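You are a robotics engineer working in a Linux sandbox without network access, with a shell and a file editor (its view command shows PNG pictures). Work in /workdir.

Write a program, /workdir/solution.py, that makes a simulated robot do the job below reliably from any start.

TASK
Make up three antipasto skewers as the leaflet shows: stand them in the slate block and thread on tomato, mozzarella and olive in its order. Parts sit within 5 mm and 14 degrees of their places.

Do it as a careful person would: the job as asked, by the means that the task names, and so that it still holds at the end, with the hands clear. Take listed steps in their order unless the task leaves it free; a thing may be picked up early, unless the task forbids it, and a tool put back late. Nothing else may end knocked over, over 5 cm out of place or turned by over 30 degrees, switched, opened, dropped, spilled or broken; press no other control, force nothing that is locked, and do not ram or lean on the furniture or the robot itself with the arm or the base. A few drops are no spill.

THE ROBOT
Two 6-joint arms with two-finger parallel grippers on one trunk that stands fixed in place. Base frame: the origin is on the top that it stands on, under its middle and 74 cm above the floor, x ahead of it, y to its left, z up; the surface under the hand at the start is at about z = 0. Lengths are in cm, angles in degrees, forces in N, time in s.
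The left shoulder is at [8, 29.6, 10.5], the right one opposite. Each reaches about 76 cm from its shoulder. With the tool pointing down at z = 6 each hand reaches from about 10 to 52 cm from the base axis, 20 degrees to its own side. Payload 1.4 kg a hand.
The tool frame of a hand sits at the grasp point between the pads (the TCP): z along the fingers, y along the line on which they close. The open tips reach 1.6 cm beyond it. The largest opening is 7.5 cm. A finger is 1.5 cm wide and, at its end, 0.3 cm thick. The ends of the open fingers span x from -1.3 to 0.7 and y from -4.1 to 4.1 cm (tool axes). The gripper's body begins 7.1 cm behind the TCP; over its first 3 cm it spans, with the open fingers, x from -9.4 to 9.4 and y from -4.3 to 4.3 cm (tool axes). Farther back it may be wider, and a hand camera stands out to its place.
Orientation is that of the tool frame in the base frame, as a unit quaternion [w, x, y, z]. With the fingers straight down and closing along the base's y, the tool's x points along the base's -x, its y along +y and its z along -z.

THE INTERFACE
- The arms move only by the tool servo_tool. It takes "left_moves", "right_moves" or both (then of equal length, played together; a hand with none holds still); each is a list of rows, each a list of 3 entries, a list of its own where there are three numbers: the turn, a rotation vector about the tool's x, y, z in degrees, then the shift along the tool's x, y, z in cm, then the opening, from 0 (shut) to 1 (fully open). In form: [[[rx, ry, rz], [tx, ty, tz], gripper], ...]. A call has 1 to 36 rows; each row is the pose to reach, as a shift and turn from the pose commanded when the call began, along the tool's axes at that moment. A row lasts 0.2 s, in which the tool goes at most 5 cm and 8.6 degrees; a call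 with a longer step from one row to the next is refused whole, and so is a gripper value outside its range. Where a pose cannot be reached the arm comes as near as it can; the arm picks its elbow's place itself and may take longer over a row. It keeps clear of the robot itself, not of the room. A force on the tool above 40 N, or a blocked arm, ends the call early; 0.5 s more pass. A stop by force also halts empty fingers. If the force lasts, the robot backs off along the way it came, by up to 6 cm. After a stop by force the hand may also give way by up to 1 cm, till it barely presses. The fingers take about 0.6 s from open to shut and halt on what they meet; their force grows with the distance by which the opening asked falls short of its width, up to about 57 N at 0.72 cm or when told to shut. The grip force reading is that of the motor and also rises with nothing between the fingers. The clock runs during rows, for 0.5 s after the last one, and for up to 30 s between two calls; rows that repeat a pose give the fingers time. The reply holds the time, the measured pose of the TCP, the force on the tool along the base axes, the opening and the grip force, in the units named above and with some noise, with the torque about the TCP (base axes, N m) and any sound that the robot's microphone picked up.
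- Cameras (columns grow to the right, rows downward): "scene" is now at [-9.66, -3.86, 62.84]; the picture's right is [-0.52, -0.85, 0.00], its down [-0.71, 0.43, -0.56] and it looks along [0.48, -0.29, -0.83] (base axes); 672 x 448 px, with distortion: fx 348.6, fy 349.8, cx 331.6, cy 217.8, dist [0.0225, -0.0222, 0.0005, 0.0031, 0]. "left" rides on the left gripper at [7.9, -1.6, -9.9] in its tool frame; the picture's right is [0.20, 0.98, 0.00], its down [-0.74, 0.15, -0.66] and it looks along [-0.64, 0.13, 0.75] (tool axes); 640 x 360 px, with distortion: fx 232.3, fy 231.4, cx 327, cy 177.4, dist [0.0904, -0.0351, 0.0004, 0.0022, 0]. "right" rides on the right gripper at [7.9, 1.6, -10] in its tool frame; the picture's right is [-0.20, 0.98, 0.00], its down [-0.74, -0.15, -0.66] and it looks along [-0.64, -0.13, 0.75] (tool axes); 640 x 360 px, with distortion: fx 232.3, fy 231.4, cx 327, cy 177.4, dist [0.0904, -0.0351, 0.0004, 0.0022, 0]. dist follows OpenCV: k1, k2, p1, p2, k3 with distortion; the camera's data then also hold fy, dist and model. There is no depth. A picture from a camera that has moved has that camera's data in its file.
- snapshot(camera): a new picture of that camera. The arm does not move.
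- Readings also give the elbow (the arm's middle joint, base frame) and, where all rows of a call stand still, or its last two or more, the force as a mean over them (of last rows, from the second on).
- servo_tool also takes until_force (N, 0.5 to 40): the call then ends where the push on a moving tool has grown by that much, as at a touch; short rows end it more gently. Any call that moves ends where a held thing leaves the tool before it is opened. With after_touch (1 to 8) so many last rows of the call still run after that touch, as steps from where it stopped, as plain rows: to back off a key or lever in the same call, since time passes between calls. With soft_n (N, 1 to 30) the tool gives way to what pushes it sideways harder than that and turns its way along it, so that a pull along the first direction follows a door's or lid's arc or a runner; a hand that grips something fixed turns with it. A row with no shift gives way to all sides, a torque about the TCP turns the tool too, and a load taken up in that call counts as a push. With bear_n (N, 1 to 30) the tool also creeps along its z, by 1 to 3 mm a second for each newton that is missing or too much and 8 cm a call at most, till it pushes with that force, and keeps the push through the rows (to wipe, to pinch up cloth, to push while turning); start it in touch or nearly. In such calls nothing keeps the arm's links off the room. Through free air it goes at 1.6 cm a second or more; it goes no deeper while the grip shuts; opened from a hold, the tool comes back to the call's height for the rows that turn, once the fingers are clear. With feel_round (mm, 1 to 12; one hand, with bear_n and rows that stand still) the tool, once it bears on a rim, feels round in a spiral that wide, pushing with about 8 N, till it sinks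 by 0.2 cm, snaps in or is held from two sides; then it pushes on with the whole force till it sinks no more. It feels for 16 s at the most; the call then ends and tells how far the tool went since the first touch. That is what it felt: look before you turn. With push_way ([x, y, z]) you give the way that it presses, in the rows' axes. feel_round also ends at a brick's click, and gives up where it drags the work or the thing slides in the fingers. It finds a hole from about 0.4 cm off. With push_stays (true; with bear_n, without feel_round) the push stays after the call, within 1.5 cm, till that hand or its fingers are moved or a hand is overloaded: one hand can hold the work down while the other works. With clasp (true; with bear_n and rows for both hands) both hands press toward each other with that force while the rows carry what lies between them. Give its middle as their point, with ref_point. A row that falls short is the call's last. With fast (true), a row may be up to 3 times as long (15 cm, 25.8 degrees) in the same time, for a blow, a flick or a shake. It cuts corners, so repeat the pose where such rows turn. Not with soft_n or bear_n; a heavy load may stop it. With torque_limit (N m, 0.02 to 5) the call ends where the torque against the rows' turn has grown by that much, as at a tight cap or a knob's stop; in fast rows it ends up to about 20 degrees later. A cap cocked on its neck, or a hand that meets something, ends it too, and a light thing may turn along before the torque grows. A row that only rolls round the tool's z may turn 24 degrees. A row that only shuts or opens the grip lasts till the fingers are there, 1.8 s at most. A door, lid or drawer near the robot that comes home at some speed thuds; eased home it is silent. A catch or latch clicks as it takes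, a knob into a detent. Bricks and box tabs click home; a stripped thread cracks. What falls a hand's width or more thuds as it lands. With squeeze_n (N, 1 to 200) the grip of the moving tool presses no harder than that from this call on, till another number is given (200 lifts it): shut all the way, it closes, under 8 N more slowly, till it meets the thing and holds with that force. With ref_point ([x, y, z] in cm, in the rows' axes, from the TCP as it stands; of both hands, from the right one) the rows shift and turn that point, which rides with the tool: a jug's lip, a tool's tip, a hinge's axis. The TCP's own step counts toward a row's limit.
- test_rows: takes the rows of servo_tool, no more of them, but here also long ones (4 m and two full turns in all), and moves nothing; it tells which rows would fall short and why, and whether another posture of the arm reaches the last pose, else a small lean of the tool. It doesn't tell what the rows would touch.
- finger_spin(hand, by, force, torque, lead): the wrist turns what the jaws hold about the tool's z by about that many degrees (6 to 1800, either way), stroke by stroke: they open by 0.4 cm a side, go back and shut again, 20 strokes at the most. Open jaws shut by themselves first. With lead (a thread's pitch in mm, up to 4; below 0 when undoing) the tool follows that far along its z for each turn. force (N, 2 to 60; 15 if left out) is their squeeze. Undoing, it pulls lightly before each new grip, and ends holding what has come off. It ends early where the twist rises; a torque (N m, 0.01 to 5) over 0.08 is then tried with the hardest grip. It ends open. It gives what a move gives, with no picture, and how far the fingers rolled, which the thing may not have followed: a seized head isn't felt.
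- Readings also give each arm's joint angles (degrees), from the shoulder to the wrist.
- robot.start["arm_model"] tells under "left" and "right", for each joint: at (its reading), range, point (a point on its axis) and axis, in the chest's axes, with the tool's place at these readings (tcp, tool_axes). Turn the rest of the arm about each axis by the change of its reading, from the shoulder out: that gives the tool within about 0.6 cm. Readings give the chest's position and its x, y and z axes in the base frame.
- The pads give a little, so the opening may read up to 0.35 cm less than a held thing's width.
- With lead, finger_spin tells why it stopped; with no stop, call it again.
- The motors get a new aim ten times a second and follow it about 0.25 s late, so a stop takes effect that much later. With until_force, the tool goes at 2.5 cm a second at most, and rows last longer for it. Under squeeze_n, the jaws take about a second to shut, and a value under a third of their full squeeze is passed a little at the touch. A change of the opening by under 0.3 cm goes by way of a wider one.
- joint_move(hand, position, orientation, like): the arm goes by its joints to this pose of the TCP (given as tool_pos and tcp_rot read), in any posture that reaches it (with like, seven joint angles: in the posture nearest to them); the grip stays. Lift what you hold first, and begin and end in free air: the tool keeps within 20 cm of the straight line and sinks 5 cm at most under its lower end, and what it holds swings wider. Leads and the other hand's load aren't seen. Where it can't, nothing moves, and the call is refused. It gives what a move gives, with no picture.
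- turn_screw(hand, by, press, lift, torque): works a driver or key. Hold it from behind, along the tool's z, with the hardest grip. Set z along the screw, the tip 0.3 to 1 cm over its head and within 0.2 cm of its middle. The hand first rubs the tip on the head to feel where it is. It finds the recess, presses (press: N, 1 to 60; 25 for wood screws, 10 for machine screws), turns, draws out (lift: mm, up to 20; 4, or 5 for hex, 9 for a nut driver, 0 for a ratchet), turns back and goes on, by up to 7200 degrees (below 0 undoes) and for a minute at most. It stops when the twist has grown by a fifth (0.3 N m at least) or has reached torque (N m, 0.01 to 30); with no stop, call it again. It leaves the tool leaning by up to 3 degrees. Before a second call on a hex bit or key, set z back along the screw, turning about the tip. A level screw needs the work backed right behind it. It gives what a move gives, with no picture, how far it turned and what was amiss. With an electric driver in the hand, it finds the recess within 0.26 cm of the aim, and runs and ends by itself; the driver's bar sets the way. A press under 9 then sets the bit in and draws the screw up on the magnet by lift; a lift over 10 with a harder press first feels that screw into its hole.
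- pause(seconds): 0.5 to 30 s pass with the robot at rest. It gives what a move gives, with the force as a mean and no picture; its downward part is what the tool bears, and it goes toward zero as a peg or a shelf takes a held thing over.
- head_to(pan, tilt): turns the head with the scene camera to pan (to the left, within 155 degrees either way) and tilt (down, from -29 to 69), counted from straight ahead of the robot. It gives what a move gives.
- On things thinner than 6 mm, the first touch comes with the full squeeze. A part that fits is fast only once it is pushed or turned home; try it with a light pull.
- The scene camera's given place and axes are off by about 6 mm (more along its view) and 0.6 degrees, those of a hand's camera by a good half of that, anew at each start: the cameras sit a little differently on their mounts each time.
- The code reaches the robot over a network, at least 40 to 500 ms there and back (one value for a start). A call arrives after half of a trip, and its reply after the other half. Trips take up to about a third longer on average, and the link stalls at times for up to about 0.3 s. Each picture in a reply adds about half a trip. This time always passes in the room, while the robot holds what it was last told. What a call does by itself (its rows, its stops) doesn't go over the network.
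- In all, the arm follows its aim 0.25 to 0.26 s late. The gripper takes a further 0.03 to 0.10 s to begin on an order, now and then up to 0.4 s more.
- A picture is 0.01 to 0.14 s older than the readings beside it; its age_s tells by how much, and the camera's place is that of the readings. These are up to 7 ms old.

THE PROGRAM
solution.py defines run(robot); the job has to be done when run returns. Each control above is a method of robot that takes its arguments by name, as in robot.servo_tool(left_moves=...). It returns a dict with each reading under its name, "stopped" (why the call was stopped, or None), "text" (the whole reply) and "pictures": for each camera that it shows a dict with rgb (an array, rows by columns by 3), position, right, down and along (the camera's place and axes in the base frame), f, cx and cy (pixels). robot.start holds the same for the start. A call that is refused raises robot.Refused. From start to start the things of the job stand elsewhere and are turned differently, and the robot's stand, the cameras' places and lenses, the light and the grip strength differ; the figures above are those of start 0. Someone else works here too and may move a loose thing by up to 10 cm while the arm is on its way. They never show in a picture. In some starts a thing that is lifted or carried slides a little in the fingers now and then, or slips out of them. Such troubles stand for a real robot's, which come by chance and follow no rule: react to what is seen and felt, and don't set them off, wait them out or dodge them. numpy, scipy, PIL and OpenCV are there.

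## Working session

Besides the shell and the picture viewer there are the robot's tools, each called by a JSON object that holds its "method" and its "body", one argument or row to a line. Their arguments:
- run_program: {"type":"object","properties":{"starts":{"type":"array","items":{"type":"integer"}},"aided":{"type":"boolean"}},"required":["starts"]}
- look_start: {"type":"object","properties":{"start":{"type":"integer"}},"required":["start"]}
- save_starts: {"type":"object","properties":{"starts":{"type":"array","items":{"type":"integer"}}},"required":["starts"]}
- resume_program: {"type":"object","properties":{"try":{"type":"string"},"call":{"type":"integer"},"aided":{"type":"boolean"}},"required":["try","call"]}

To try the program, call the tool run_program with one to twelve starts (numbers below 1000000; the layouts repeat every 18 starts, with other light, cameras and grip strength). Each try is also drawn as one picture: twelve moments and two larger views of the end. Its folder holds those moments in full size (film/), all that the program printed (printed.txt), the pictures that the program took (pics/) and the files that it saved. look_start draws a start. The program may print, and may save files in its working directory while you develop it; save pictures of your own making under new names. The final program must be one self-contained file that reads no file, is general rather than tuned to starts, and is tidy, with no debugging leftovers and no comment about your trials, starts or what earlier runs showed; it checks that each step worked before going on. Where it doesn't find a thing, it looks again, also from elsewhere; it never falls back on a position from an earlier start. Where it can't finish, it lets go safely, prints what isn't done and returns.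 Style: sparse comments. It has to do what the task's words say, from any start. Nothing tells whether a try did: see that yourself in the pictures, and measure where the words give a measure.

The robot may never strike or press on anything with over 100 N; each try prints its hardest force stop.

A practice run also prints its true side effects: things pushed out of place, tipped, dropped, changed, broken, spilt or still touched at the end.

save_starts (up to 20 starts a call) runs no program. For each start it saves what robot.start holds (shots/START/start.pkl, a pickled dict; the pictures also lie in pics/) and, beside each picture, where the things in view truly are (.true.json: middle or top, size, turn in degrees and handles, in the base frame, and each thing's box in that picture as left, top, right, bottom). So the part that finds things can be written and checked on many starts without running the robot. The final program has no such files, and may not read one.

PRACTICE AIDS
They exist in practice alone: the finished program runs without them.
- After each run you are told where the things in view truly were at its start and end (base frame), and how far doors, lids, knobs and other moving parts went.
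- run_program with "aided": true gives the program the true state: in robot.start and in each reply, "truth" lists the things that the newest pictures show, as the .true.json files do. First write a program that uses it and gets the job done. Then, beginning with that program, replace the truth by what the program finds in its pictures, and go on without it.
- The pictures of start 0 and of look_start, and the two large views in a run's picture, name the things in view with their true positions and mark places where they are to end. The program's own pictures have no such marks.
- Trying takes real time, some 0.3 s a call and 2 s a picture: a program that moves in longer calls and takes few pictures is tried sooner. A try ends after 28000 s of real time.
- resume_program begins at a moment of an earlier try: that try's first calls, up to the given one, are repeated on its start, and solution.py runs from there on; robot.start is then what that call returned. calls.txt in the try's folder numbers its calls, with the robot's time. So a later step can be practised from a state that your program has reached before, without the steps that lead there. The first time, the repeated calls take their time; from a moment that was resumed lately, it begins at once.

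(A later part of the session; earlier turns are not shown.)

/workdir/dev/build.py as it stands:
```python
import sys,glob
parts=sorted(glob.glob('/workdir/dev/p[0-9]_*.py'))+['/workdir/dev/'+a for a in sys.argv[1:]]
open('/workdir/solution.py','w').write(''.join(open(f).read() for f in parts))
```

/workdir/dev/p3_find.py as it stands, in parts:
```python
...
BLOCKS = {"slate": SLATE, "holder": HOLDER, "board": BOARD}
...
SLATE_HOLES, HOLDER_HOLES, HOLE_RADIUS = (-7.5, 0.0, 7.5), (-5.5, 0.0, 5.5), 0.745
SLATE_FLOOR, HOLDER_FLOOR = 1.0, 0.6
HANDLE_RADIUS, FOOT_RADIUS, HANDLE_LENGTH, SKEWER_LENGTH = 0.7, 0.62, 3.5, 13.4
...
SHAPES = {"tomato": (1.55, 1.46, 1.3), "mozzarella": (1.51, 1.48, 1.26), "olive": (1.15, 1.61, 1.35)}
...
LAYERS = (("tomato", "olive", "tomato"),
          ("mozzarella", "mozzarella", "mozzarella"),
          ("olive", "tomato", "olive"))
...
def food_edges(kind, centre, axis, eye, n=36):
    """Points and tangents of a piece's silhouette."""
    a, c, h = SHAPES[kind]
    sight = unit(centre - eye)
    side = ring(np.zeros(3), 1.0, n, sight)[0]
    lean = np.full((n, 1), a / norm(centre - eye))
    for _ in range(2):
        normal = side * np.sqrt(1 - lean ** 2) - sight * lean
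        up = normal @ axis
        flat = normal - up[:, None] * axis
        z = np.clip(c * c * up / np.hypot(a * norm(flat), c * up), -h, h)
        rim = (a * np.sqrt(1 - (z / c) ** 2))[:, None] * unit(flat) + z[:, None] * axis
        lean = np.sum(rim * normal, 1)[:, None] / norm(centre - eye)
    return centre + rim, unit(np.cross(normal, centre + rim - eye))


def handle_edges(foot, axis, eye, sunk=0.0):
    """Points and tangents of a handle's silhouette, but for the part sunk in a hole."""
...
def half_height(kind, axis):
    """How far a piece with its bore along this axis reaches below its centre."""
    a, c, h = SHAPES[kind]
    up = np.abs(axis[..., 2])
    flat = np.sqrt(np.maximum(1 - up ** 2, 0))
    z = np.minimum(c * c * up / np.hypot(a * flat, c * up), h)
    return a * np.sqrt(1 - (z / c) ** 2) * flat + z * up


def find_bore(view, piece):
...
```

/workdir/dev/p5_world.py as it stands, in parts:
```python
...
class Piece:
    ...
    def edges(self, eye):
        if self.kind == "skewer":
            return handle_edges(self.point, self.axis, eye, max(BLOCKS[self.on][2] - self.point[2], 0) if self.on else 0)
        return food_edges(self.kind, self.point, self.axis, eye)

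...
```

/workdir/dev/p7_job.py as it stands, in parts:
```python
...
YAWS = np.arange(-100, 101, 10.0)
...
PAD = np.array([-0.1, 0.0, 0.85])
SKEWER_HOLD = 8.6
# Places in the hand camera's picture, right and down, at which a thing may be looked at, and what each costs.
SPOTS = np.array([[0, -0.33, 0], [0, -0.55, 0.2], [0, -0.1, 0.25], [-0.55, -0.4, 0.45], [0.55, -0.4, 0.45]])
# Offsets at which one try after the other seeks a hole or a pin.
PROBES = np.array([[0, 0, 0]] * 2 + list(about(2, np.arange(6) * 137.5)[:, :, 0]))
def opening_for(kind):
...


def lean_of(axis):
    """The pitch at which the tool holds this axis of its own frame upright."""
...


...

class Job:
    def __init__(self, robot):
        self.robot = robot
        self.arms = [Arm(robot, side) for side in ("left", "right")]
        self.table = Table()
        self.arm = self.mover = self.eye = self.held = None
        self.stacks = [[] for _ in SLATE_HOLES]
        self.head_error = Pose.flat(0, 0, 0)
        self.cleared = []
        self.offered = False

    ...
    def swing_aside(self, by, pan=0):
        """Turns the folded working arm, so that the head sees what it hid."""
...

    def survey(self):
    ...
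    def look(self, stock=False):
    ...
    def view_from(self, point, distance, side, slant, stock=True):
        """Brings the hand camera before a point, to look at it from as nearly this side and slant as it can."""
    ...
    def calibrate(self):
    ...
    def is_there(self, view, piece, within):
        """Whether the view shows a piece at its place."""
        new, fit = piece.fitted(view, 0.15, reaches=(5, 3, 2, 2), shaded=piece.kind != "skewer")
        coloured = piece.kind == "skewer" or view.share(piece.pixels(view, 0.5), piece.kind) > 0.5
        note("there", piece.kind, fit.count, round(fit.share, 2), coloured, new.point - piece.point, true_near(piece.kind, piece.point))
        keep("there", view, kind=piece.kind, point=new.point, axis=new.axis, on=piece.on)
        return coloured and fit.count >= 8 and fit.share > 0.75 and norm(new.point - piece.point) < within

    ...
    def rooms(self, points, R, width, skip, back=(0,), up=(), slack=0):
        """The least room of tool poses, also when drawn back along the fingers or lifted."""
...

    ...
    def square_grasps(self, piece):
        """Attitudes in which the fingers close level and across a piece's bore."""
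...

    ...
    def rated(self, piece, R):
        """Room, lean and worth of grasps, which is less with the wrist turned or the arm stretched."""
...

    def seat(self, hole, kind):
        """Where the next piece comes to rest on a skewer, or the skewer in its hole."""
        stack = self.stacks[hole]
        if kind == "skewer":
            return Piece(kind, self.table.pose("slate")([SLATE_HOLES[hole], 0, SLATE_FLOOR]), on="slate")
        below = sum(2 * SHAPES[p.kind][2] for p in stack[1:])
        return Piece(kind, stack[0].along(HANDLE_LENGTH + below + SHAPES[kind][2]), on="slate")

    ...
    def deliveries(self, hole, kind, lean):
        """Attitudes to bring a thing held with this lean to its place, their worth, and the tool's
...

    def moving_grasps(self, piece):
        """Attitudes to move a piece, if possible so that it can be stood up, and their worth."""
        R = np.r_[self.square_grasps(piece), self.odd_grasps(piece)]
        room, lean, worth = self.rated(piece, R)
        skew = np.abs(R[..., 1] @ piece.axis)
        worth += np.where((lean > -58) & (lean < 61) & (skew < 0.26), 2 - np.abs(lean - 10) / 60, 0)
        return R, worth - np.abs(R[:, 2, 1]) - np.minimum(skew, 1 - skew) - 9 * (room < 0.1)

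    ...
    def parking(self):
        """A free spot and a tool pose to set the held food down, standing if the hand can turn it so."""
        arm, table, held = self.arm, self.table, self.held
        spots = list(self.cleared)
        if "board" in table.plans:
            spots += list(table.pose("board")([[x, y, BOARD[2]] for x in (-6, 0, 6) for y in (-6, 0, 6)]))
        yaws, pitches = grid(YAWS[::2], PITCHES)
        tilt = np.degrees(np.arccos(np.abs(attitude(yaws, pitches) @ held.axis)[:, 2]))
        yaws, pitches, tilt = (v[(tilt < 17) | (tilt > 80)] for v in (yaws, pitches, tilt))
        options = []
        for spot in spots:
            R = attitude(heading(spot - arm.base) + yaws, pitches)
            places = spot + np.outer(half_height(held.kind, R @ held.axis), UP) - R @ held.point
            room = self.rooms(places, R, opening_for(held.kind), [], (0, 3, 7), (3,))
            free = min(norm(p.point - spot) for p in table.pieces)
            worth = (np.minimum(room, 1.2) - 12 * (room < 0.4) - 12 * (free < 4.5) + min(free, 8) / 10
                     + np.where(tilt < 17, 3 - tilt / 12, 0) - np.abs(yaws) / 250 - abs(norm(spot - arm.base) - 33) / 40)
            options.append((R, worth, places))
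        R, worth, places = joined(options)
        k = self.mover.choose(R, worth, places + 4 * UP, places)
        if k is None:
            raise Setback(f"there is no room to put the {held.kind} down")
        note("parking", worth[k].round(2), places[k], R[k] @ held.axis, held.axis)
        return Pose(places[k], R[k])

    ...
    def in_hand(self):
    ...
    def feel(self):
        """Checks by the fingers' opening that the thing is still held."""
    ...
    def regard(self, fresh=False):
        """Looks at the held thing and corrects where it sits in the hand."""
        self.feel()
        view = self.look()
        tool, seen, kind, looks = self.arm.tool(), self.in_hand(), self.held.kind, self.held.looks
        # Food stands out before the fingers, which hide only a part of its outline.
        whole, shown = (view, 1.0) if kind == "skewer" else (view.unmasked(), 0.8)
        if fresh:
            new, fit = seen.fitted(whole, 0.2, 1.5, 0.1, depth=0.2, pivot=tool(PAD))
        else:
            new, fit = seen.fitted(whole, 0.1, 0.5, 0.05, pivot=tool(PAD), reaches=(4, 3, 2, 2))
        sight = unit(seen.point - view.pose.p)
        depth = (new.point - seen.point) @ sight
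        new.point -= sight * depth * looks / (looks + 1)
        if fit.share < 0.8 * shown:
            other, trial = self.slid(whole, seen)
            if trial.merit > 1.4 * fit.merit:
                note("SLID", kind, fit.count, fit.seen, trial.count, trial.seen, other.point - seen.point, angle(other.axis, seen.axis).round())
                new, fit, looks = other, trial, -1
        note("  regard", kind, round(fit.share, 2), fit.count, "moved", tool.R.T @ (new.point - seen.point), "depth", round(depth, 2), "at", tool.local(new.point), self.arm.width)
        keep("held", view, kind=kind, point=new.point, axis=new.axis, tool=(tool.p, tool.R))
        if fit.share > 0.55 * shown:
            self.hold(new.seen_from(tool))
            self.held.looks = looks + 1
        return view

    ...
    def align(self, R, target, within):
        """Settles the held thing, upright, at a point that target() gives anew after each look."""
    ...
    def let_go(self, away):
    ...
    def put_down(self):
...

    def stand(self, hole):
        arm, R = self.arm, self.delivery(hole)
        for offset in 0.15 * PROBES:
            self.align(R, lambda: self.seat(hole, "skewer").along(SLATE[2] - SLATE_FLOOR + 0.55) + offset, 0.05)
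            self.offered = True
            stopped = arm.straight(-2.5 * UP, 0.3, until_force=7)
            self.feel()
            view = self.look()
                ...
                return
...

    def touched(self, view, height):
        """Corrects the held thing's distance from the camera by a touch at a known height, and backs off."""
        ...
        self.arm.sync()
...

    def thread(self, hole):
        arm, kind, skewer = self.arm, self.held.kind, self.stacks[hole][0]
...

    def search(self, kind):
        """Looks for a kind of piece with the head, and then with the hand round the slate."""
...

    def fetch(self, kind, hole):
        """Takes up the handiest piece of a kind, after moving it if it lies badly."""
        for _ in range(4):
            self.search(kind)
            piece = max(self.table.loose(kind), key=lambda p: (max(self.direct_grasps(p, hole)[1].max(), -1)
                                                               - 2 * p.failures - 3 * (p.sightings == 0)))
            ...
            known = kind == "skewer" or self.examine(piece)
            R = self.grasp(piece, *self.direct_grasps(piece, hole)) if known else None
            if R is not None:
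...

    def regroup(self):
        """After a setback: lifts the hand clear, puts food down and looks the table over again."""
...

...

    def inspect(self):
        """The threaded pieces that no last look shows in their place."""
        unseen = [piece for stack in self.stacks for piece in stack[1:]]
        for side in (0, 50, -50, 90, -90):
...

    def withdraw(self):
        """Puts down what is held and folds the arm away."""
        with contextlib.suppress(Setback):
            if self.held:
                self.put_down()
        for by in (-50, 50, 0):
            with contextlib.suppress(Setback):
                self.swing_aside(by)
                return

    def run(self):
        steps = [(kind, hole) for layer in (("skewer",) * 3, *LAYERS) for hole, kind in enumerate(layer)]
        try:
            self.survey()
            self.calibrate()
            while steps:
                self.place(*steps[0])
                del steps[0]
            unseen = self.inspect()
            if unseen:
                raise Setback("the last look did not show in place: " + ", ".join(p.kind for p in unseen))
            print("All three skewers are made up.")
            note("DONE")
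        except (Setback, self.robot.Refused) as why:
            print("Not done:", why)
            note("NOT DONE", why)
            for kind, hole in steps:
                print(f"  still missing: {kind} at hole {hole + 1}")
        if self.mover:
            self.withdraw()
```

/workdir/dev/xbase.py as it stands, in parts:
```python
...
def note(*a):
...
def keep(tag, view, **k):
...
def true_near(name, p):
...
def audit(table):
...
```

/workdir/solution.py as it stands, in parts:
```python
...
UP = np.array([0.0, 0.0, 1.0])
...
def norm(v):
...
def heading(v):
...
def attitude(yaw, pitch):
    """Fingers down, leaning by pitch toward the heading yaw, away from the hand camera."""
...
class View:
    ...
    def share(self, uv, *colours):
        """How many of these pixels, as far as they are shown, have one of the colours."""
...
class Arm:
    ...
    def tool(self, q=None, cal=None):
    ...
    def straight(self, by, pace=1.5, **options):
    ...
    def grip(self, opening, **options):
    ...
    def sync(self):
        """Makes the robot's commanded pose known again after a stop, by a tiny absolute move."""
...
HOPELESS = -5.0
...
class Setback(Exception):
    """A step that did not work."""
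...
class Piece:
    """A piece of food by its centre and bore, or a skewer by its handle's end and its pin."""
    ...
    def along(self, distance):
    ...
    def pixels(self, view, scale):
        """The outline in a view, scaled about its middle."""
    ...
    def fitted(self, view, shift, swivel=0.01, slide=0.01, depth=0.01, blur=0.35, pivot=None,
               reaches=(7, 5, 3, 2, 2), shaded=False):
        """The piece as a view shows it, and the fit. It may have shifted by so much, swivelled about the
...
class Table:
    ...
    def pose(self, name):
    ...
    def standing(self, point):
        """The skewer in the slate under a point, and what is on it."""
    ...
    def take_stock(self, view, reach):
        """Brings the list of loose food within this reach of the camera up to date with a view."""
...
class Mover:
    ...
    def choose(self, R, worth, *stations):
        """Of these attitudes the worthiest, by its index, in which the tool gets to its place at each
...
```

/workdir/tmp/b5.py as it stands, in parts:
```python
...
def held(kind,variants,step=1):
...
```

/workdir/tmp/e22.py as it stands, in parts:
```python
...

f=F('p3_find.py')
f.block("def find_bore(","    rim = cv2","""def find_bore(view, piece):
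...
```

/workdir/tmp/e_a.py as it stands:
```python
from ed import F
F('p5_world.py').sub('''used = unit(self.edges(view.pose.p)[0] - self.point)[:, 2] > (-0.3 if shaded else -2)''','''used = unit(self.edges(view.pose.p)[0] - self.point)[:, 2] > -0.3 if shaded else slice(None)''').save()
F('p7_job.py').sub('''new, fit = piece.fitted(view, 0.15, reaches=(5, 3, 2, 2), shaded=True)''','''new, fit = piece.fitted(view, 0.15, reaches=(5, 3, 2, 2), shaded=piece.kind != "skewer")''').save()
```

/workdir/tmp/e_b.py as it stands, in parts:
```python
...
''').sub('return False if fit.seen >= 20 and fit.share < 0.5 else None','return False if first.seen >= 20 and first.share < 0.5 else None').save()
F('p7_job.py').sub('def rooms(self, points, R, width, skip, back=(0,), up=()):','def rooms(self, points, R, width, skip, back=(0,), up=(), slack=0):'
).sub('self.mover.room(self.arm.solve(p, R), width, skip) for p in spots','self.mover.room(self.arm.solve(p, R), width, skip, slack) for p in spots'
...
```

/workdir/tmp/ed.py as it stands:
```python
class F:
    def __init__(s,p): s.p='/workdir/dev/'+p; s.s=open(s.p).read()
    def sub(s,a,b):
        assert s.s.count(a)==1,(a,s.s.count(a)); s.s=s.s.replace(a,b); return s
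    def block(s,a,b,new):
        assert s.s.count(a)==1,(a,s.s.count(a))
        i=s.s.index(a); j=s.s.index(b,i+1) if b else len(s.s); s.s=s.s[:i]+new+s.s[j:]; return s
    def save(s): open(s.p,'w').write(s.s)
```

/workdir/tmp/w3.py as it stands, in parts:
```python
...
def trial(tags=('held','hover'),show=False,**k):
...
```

```bash
cd /workdir && export PYTHONPATH=$PYTHONPATH:tmp; cat > tmp/e_d.py <<'EOF'
from ed import F
F('p3_find.py').sub('''    a, c, h = SHAPES[kind]
    up = np.abs(axis[..., 2])
    flat = np.sqrt(np.maximum(1 - up ** 2, 0))
''','''    up = np.abs(axis[..., 2])
    flat = np.sqrt(np.maximum(1 - up ** 2, 0))
    if kind == "skewer":
        return HANDLE_RADIUS * flat
    a, c, h = SHAPES[kind]
''').sub('"""How far a piece with its bore along this axis reaches below its centre."""','"""How far a piece along this axis reaches below its centre, or a skewer below its handle\'s end."""').save()
f=F('p7_job.py')
f.sub('''class Job:
''','''class Seat:
    """Where a piece is to come to rest, in or above a hole of the slate or the holder."""

    def __init__(self, table, kind, block, x, z):
        self.table, self.kind, self.block, self.spot = table, kind, block, [x, 0, z]

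    def piece(self):
        return Piece(self.kind, self.table.pose(self.block)(self.spot), on=self.block)

    def at(self, height):
        return np.r_[self.piece().point[:2], height]

    def release_height(self):
        """As low as food can be taken before the pin comes near the palm."""
        return max(self.spot[2] + 0.3, PIN_TIP - 6.0)


def recipe(table):
    seats = [Seat(table, "skewer", "slate", x, SLATE_FLOOR) for x in SLATE_HOLES]
    tops = dict.fromkeys(SLATE_HOLES, SLATE_FLOOR + HANDLE_LENGTH)
    for layer in LAYERS:
        for x, kind in zip(SLATE_HOLES, layer):
            seats.append(Seat(table, kind, "slate", x, tops[x] + SHAPES[kind][2]))
            tops[x] += 2 * SHAPES[kind][2]
    return seats


class Job:
''').sub('''SKEWER_HOLD = 8.6
''','''SKEWER_HOLD = 8.6
PIN_TIP = SLATE_FLOOR + SKEWER_LENGTH
''').sub('''        self.stacks = [[] for _ in SLATE_HOLES]
''','')
f.sub('''        coloured = piece.kind == "skewer" or view.share(piece.pixels(view, 0.5), piece.kind) > 0.5
''','''        coloured = view.share(piece.pixels(view, 0.5), piece.kind) > 0.5
''').sub('fit.count >= 8 and fit.share > 0.75 and norm','fit.count >= 8 and fit.share > 0.65 and norm')
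f.block('''    def seat(self, hole, kind):''','''    def moving_grasps''','''    def deliveries(self, seat, lean):
        """Attitudes to bring a thing held with this lean to its seat, their worth, and the tool's
        highest and lowest place there."""
        if seat.kind == "skewer":
            point = seat.piece().along(norm(self.held.point - PAD) if self.held else SKEWER_HOLD)
            up = (2.5, 5)
        else:
            point = seat.at(seat.release_height())
            up = PIN_TIP - point[2] + np.array([-2, 2, 4.5])
        R = attitude(heading(point - self.arm.base) + YAWS, np.full(len(YAWS), lean))
        low = point - R @ PAD
        room = self.rooms(low, R, opening_for(seat.kind), self.table.standing(point), (0, 3, 6), up)
        return R, np.minimum(room, 1.5) - np.abs(YAWS) / 150 - 9 * (room < 0.6), low + up[-1] * UP, low

    def delivery(self, seat):
        R, *rest = self.deliveries(seat, lean_of(self.held.axis))
        k = self.mover.choose(R, *rest)
        if k is None:
            raise Setback(f"the {self.held.kind} sits badly in the hand")
        return R[k]

    def direct_grasps(self, piece, seat):
        """Attitudes to take a piece straight to its seat, and their worth."""
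        R = self.square_grasps(piece)
        room, lean, worth = self.rated(piece, R)
        worth -= np.abs(lean - 18) / 50
        worth[(room < 0.5) | (lean < 4) | (lean > 41) | (abs(piece.axis[2]) < 0.87)] = -9
        for step in set(np.round(lean[worth > HOPELESS] / 5)):
            worth[np.round(lean / 5) == step] += min(self.deliveries(seat, 5 * step)[1].max(), 1.0)
        return R, worth

''')
f.sub('"""A free spot and a tool pose to set the held food down','"""A free spot and a tool pose to set the held thing down')
f.sub('''            if trial.merit > 1.4 * fit.merit:''','''            if trial.merit > 1.4 * fit.merit and (kind != "skewer" or trial.share > 0.84):''')
f.block('''    def stand(self, hole):''','''    def touched''','''    def put_back(self):
        """Stands the held skewer in a free hole of the holder."""
        seats = [Seat(self.table, "skewer", "holder", x, HOLDER_FLOOR) for x in HOLDER_HOLES]
        free = [s for s in seats if all(norm(p.point - s.piece().point) > 2 for p in self.table.pieces)]
        seat = max(free, key=lambda s: self.deliveries(s, lean_of(self.held.axis))[1].max())
        self.stand(seat)
        self.table.pieces.append(seat.piece())

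    def stand(self, seat):
        arm, R, top = self.arm, self.delivery(seat), BLOCKS[seat.block][2]
        for offset in 0.15 * PROBES:
            self.align(R, lambda: seat.at(top + 0.55) + offset, 0.05)
            self.offered = seat.block == "slate"
            stopped = arm.straight(-2.5 * UP, 0.3, until_force=7)
            self.feel()
            view = self.look()
            starts = [Piece("skewer", seat.piece().along(z), on=seat.block) for z in np.arange(0, 2.2, 0.35)]
            seen, fit = max((s.fitted(view, 0.1, slide=0.2, reaches=(4, 3, 2, 2)) for s in starts), key=lambda f: f[1].share)
            note("down", bool(stopped), self.in_hand().point - seat.piece().point, seen.point - seat.piece().point, fit.count, fit.seen)
            keep("down", view, kind="skewer", point=seen.point, axis=seen.axis, on=seat.block)
            if fit.share > 0.6 and seen.point[2] < top - 0.8:
                return self.let_go(-7 * arm.tool().R[:, 2])
            self.touched(view, top)
        raise Setback("the skewer would not go into its hole")

''')
f.block('''    def thread(self, hole):''','''    def search''','''    def thread(self, seat):
        arm, kind, R = self.arm, seat.kind, self.delivery(seat)
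        touch = PIN_TIP + SHAPES[kind][2]
        for _ in range(2):
            self.align(R, lambda: seat.at(touch + 0.7), 0.08)
            self.offered = True
            stopped = arm.straight(-2.8 * UP, 0.3, until_force=6)
            view = self.regard()
            note("onto", bool(stopped), self.in_hand().point[2] - touch, arm.force, true_near(kind, self.in_hand().point))
            if self.in_hand().point[2] < touch - 1.3:
                arm.sync()
                stopped = arm.straight((seat.release_height() - self.in_hand().point[2]) * UP, 0.5, until_force=6)
                note("lowered", bool(stopped), self.in_hand().point[2], arm.force)
                return self.let_go(-7 * arm.tool().R[:, 2])
            self.touched(view, touch)
        raise Setback(f"the {kind} would not go onto the pin")

''')
f.sub('''    def fetch(self, kind, hole):
        """Takes up the handiest piece of a kind, after moving it if it lies badly."""
''','''    def fetch(self, seat):
        """Takes up the handiest piece for a seat, after moving it if it lies badly."""
        kind = seat.kind
''').sub('self.direct_grasps(p, hole)','self.direct_grasps(p, seat)').sub('self.direct_grasps(piece, hole)','self.direct_grasps(piece, seat)')
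f.block('''    def regroup(self):''','''    def inspect''','''    def regroup(self, again):
        """After a setback: lifts the hand clear, looks things over and lets go of what it holds,
        though of a skewer only if it has failed with that again."""
        arm, table = self.arm, self.table
        arm.sync()
        with contextlib.suppress(Setback):
            if self.held:
                self.feel()
        if not self.held:
            arm.grip(max(arm.width + 1, 3.5))
        arm.straight(np.clip(22 - arm.tool().p[2], 1, 12) * UP)
        if not self.held:
            for by in (50, -50):
                table.take_stock(self.swing_aside(by), 125)
            audit(table)
        with contextlib.suppress(Setback):
            self.view_from(table.pose("slate").p, 34, 0, 37)
        if self.held:
            self.regard()
            if self.held.kind != "skewer":
                self.put_down()
            elif again:
                self.put_back()

    def seated(self, seat):
        """Whether the piece has come to its seat, seen from here or else from other sides."""
        piece = seat.piece()
        self.table.pieces.append(piece)
        for side in (None, 0, 60, -60):
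            with contextlib.suppress(Setback):
                middle = piece.along(2 * (piece.kind == "skewer"))
                if self.is_there(self.look() if side is None else self.view_from(middle, 24, side, 57, False), piece, 0.6):
                    return True
        self.table.pieces.remove(piece)
        return False

    def place(self, seat):
        self.offered, trouble = False, None
        for attempt in range(10):
            try:
                if trouble:
                    self.regroup(again=attempt % 2 == 0)
                if not self.offered or self.held:
                    if not self.held:
                        self.fetch(seat)
                    self.stand(seat) if seat.kind == "skewer" else self.thread(seat)
                self.offered = False
                if self.seated(seat):
                    note("PLACED", seat.kind, seat.spot)
                    return
                raise Setback(f"the {seat.kind} did not stay in its place")
            except Setback as why:
                note("SETBACK", why)
                trouble = why
        raise trouble

''')
f.sub('[piece for stack in self.stacks for piece in stack[1:]]','[p for p in self.table.pieces if p.on == "slate" and p.kind != "skewer"]')
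f.block('''    def withdraw(self):''',None,'''    def withdraw(self):
        """Sets down what is held and folds the arm away."""
        for release in (self.put_back, self.put_down, lambda: self.let_go(5 * UP)):
            with contextlib.suppress(Setback):
                if self.held and (self.held.kind == "skewer" or release != self.put_back):
                    release()
        for by in (-50, 50, 0):
            with contextlib.suppress(Setback):
                self.swing_aside(by)
                return

    def run(self):
        seats = recipe(self.table)
        try:
            self.survey()
            self.calibrate()
            while seats:
                self.place(seats[0])
                del seats[0]
            unseen = self.inspect()
            if unseen:
                raise Setback("the last look did not show in place: " + ", ".join(p.kind for p in unseen))
            print("All three skewers are made up.")
            note("DONE")
        except (Setback, self.robot.Refused) as why:
            print("Not done:", why)
            note("NOT DONE", why)
            for seat in seats:
                print(f"  still missing: {seat.kind} at hole {SLATE_HOLES.index(seat.spot[0]) + 1}")
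        if self.mover:
            self.withdraw()
''')
f.save()
EOF
python3 tmp/e_d.py && python3 dev/build.py xbase.py && python3 -m pyflakes solution.py; grep -n "hole\b\|stacks" dev/p7_job.py | cut -c1-150
```

```text
14:# Offsets at which one try after the other seeks a hole or a pin.
35:    """Where a piece is to come to rest, in or above a hole of the slate or the holder."""
374:        whole, shown = (view, 1.0) if kind == "skewer" else (view.unmasked(), 0.8)
376:            new, fit = seen.fitted(whole, 0.2, 1.5, 0.1, depth=0.2, pivot=tool(PAD))
378:            new, fit = seen.fitted(whole, 0.1, 0.5, 0.05, pivot=tool(PAD), reaches=(4, 3, 2, 2))
383:            other, trial = self.slid(whole, seen)
476:        """Stands the held skewer in a free hole of the holder."""
498:        raise Setback("the skewer would not go into its hole")
661:                print(f"  still missing: {seat.kind} at hole {SLATE_HOLES.index(seat.spot[0]) + 1}")
python3.13: No module named pyflakes
```

{"method": "run_program", "body": {
  "starts": [133],
  "aided": true
}}

```text
start 133: the program ran to its end; ended at 159 s after 108 calls; force stops 0; side effects: sk skewer0 is still touched; picture: runs/030_start133/film.png
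truly, at the start (base frame, cm): buffet skewer middle [14.8, -17.0, 7.3], turned 135.0 degrees; cherry tomato middle [39.5, -26.5, 1.3], turned 52.0 degrees; mozzarella ball middle [20.6, -47.4, 1.3], turned 157.0 degrees; pitted olive middle [31.0, -16.1, 1.4], turned -123.0 degrees; buffet skewer middle [11.0, -13.1, 7.3], turned 135.0 degrees; pitted olive middle [31.7, -21.2, 1.4], turned 120.0 degrees; mozzarella ball middle [51.4, -44.6, 2.5], turned -118.0 degrees; cherry tomato middle [52.3, -57.9, 1.3], turned 155.0 degrees; buffet skewer middle [7.1, -9.2, 7.3], turned 135.0 degrees; cherry tomato middle [42.9, -32.8, 1.3], turned -176.0 degrees; mozzarella ball middle [32.0, -58.6, 1.3], turned 69.0 degrees; pitted olive middle [31.9, -51.9, 1.4], turned 30.0 degrees; leaflet middle [-0.2, -51.1, 13.3], turned 138.0 degrees; mozzarella tub middle [25.7, -87.5, 3.8], turned 126.0 degrees; beech board middle [42.4, -48.1, 0.6], turned 135.0 degrees; slate block middle [27.2, -29.3, 1.4], turned 135.0 degrees
truly, at the end (base frame, cm): buffet skewer middle [21.9, -24.0, 7.7], turned 100.0 degrees; cherry tomato middle [39.5, -26.5, 1.3], turned 52.0 degrees; mozzarella ball middle [20.6, -47.4, 1.3], turned 157.0 degrees; pitted olive middle [31.0, -16.1, 1.4], turned -123.0 degrees; buffet skewer middle [27.2, -29.3, 7.7], turned 72.0 degrees; pitted olive middle [31.7, -21.2, 1.4], turned 120.0 degrees; mozzarella ball middle [51.4, -44.6, 2.5], turned -118.0 degrees; cherry tomato middle [52.3, -57.9, 1.3], turned 155.0 degrees; buffet skewer middle [32.5, -34.7, 7.7], turned 38.0 degrees; cherry tomato middle [42.9, -32.8, 1.3], turned -176.0 degrees; mozzarella ball middle [32.0, -58.6, 1.3], turned 69.0 degrees; pitted olive middle [31.9, -51.9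, 1.4], turned 30.0 degrees; slate block middle [27.2, -29.3, 1.4], turned 135.0 degrees; beech board middle [42.4, -48.1, 0.6], turned 135.0 degrees; leaflet middle [-0.2, -51.1, 13.3], turned 138.0 degrees
```

```bash
cd /workdir && tail -32 runs/030_start133/out.txt | grep -v " sight " | cut -c1-200
```

```text
101   regard skewer 0.93 39 moved [-0.01  0.    0.01] depth 0.03 at [2.74 0.04 8.84] 0.17
101 align [ 0.04 -0.08  0.08] 
106   regard skewer 0.95 40 moved [ 0. -0.  0.] depth 0.01 at [2.74 0.04 8.84] 0.17
106 align [-0.06 -0.03 -0.08] 
108       searched slate 118 108 [ 0.01  0.   -0.  ]
108 Traceback (most recent call last):
  File "solution.py", line 1899, in run
    Job(SPY).run()
    ~~~~~~~~~~~~^^
  File "solution.py", line 1835, in run
    self.place(seats[0])
    ~~~~~~~~~~^^^^^^^^^^
  File "solution.py", line 1792, in place
    self.stand(seat) if seat.kind == "skewer" else self.thread(seat)
    ~~~~~~~~~~^^^^^^
  File "solution.py", line 1677, in stand
    seen, fit = max((s.fitted(view, 0.1, slide=0.2, reaches=(4, 3, 2, 2)) for s in starts), key=lambda f: f[1].share)
                ~~~^^^^^^^^^^^^^^^^^^^^^^^^^^^^^^^^^^^^^^^^^^^^^^^^^^^^^^^^^^^^^^^^^^^^^^^^^^^^^^^^^^^^^^^^^^^^^^^^^^
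  File "solution.py", line 1677, in <genexpr>
    seen, fit = max((s.fitted(view, 0.1, slide=0.2, reaches=(4, 3, 2, 2)) for s in starts), key=lambda f: f[1].share)
                     ~~~~~~~~^^^^^^^^^^^^^^^^^^^^^^^^^^^^^^^^^^^^^^^^^^^^
  File "solution.py", line 854, in fitted
    fit = Fit(view, outline, np.zeros(9), spread, reaches)
  File "solution.py", line 302, in __init__
    J = np.stack([np.sum((outline(x + 1e-3 * e)[0] - uv) * normal, 1) / 1e-3
                          ~~~~~~~~~~~~~~~~~~~~~~~~~^~~~
ValueError: operands could not be broadcast together with shapes (42,2) (33,2) 

108 cpu 30.076112038999998 pictures 33
```

```bash
cd /workdir && export PYTHONPATH=$PYTHONPATH:tmp; cat > tmp/e_e.py <<'EOF'
from ed import F
F('p5_world.py').sub('''            return handle_edges(self.point, self.axis, eye, max(BLOCKS[self.on][2] - self.point[2], 0) if self.on else 0)''',
'''            sunk = max(BLOCKS[self.on][2] - self.point[2], 0.01) if self.on else 0
            return handle_edges(self.point, self.axis, eye, sunk)''').save()
EOF
python3 tmp/e_e.py && python3 dev/build.py xbase.py
```

```text
(no output)
```

{"method": "run_program", "body": {
  "starts": [133],
  "aided": true
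}}

```text
start 133: the program ran to its end; ended at 559 s after 386 calls; force stops 0; side effects: none; picture: runs/031_start133/film.png
truly, at the start (base frame, cm): buffet skewer middle [14.8, -17.0, 7.3], turned 135.0 degrees; cherry tomato middle [39.5, -26.5, 1.3], turned 52.0 degrees; mozzarella ball middle [20.6, -47.4, 1.3], turned 157.0 degrees; pitted olive middle [31.0, -16.1, 1.4], turned -123.0 degrees; buffet skewer middle [11.0, -13.1, 7.3], turned 135.0 degrees; pitted olive middle [31.7, -21.2, 1.4], turned 120.0 degrees; mozzarella ball middle [51.4, -44.6, 2.5], turned -118.0 degrees; cherry tomato middle [52.3, -57.9, 1.3], turned 155.0 degrees; buffet skewer middle [7.1, -9.2, 7.3], turned 135.0 degrees; cherry tomato middle [42.9, -32.8, 1.3], turned -176.0 degrees; mozzarella ball middle [32.0, -58.6, 1.3], turned 69.0 degrees; pitted olive middle [31.9, -51.9, 1.4], turned 30.0 degrees; leaflet middle [-0.2, -51.1, 13.3], turned 138.0 degrees; mozzarella tub middle [25.7, -87.5, 3.8], turned 126.0 degrees; beech board middle [42.4, -48.1, 0.6], turned 135.0 degrees; slate block middle [27.2, -29.3, 1.4], turned 135.0 degrees
truly, at the end (base frame, cm): buffet skewer middle [21.9, -24.1, 7.7], turned 99.0 degrees; cherry tomato middle [32.6, -34.7, 5.9], turned 47.0 degrees; mozzarella ball middle [22.0, -24.0, 8.5], turned -155.0 degrees; pitted olive middle [27.1, -29.4, 6.0], turned -152.0 degrees; buffet skewer middle [27.2, -29.4, 7.7], turned 71.0 degrees; pitted olive middle [32.7, -34.7, 11.1], turned 110.0 degrees; mozzarella ball middle [32.6, -34.6, 8.5], turned -112.0 degrees; cherry tomato middle [22.0, -24.0, 5.9], turned -173.0 degrees; buffet skewer middle [32.5, -34.6, 7.7], turned 38.0 degrees; cherry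 tomato middle [27.2, -29.2, 11.1], turned -130.0 degrees; mozzarella ball middle [27.4, -29.3, 8.6], turned 120.0 degrees; pitted olive middle [21.9, -24.0, 11.1], turned -21.0 degrees; leaflet middle [-0.2, -51.1, 13.3], turned 138.0 degrees; slate block middle [27.2, -29.3, 1.4], turned 135.0 degrees; beech board middle [42.4, -48.1, 0.6], turned 135.0 degrees
All three skewers are made up.
```

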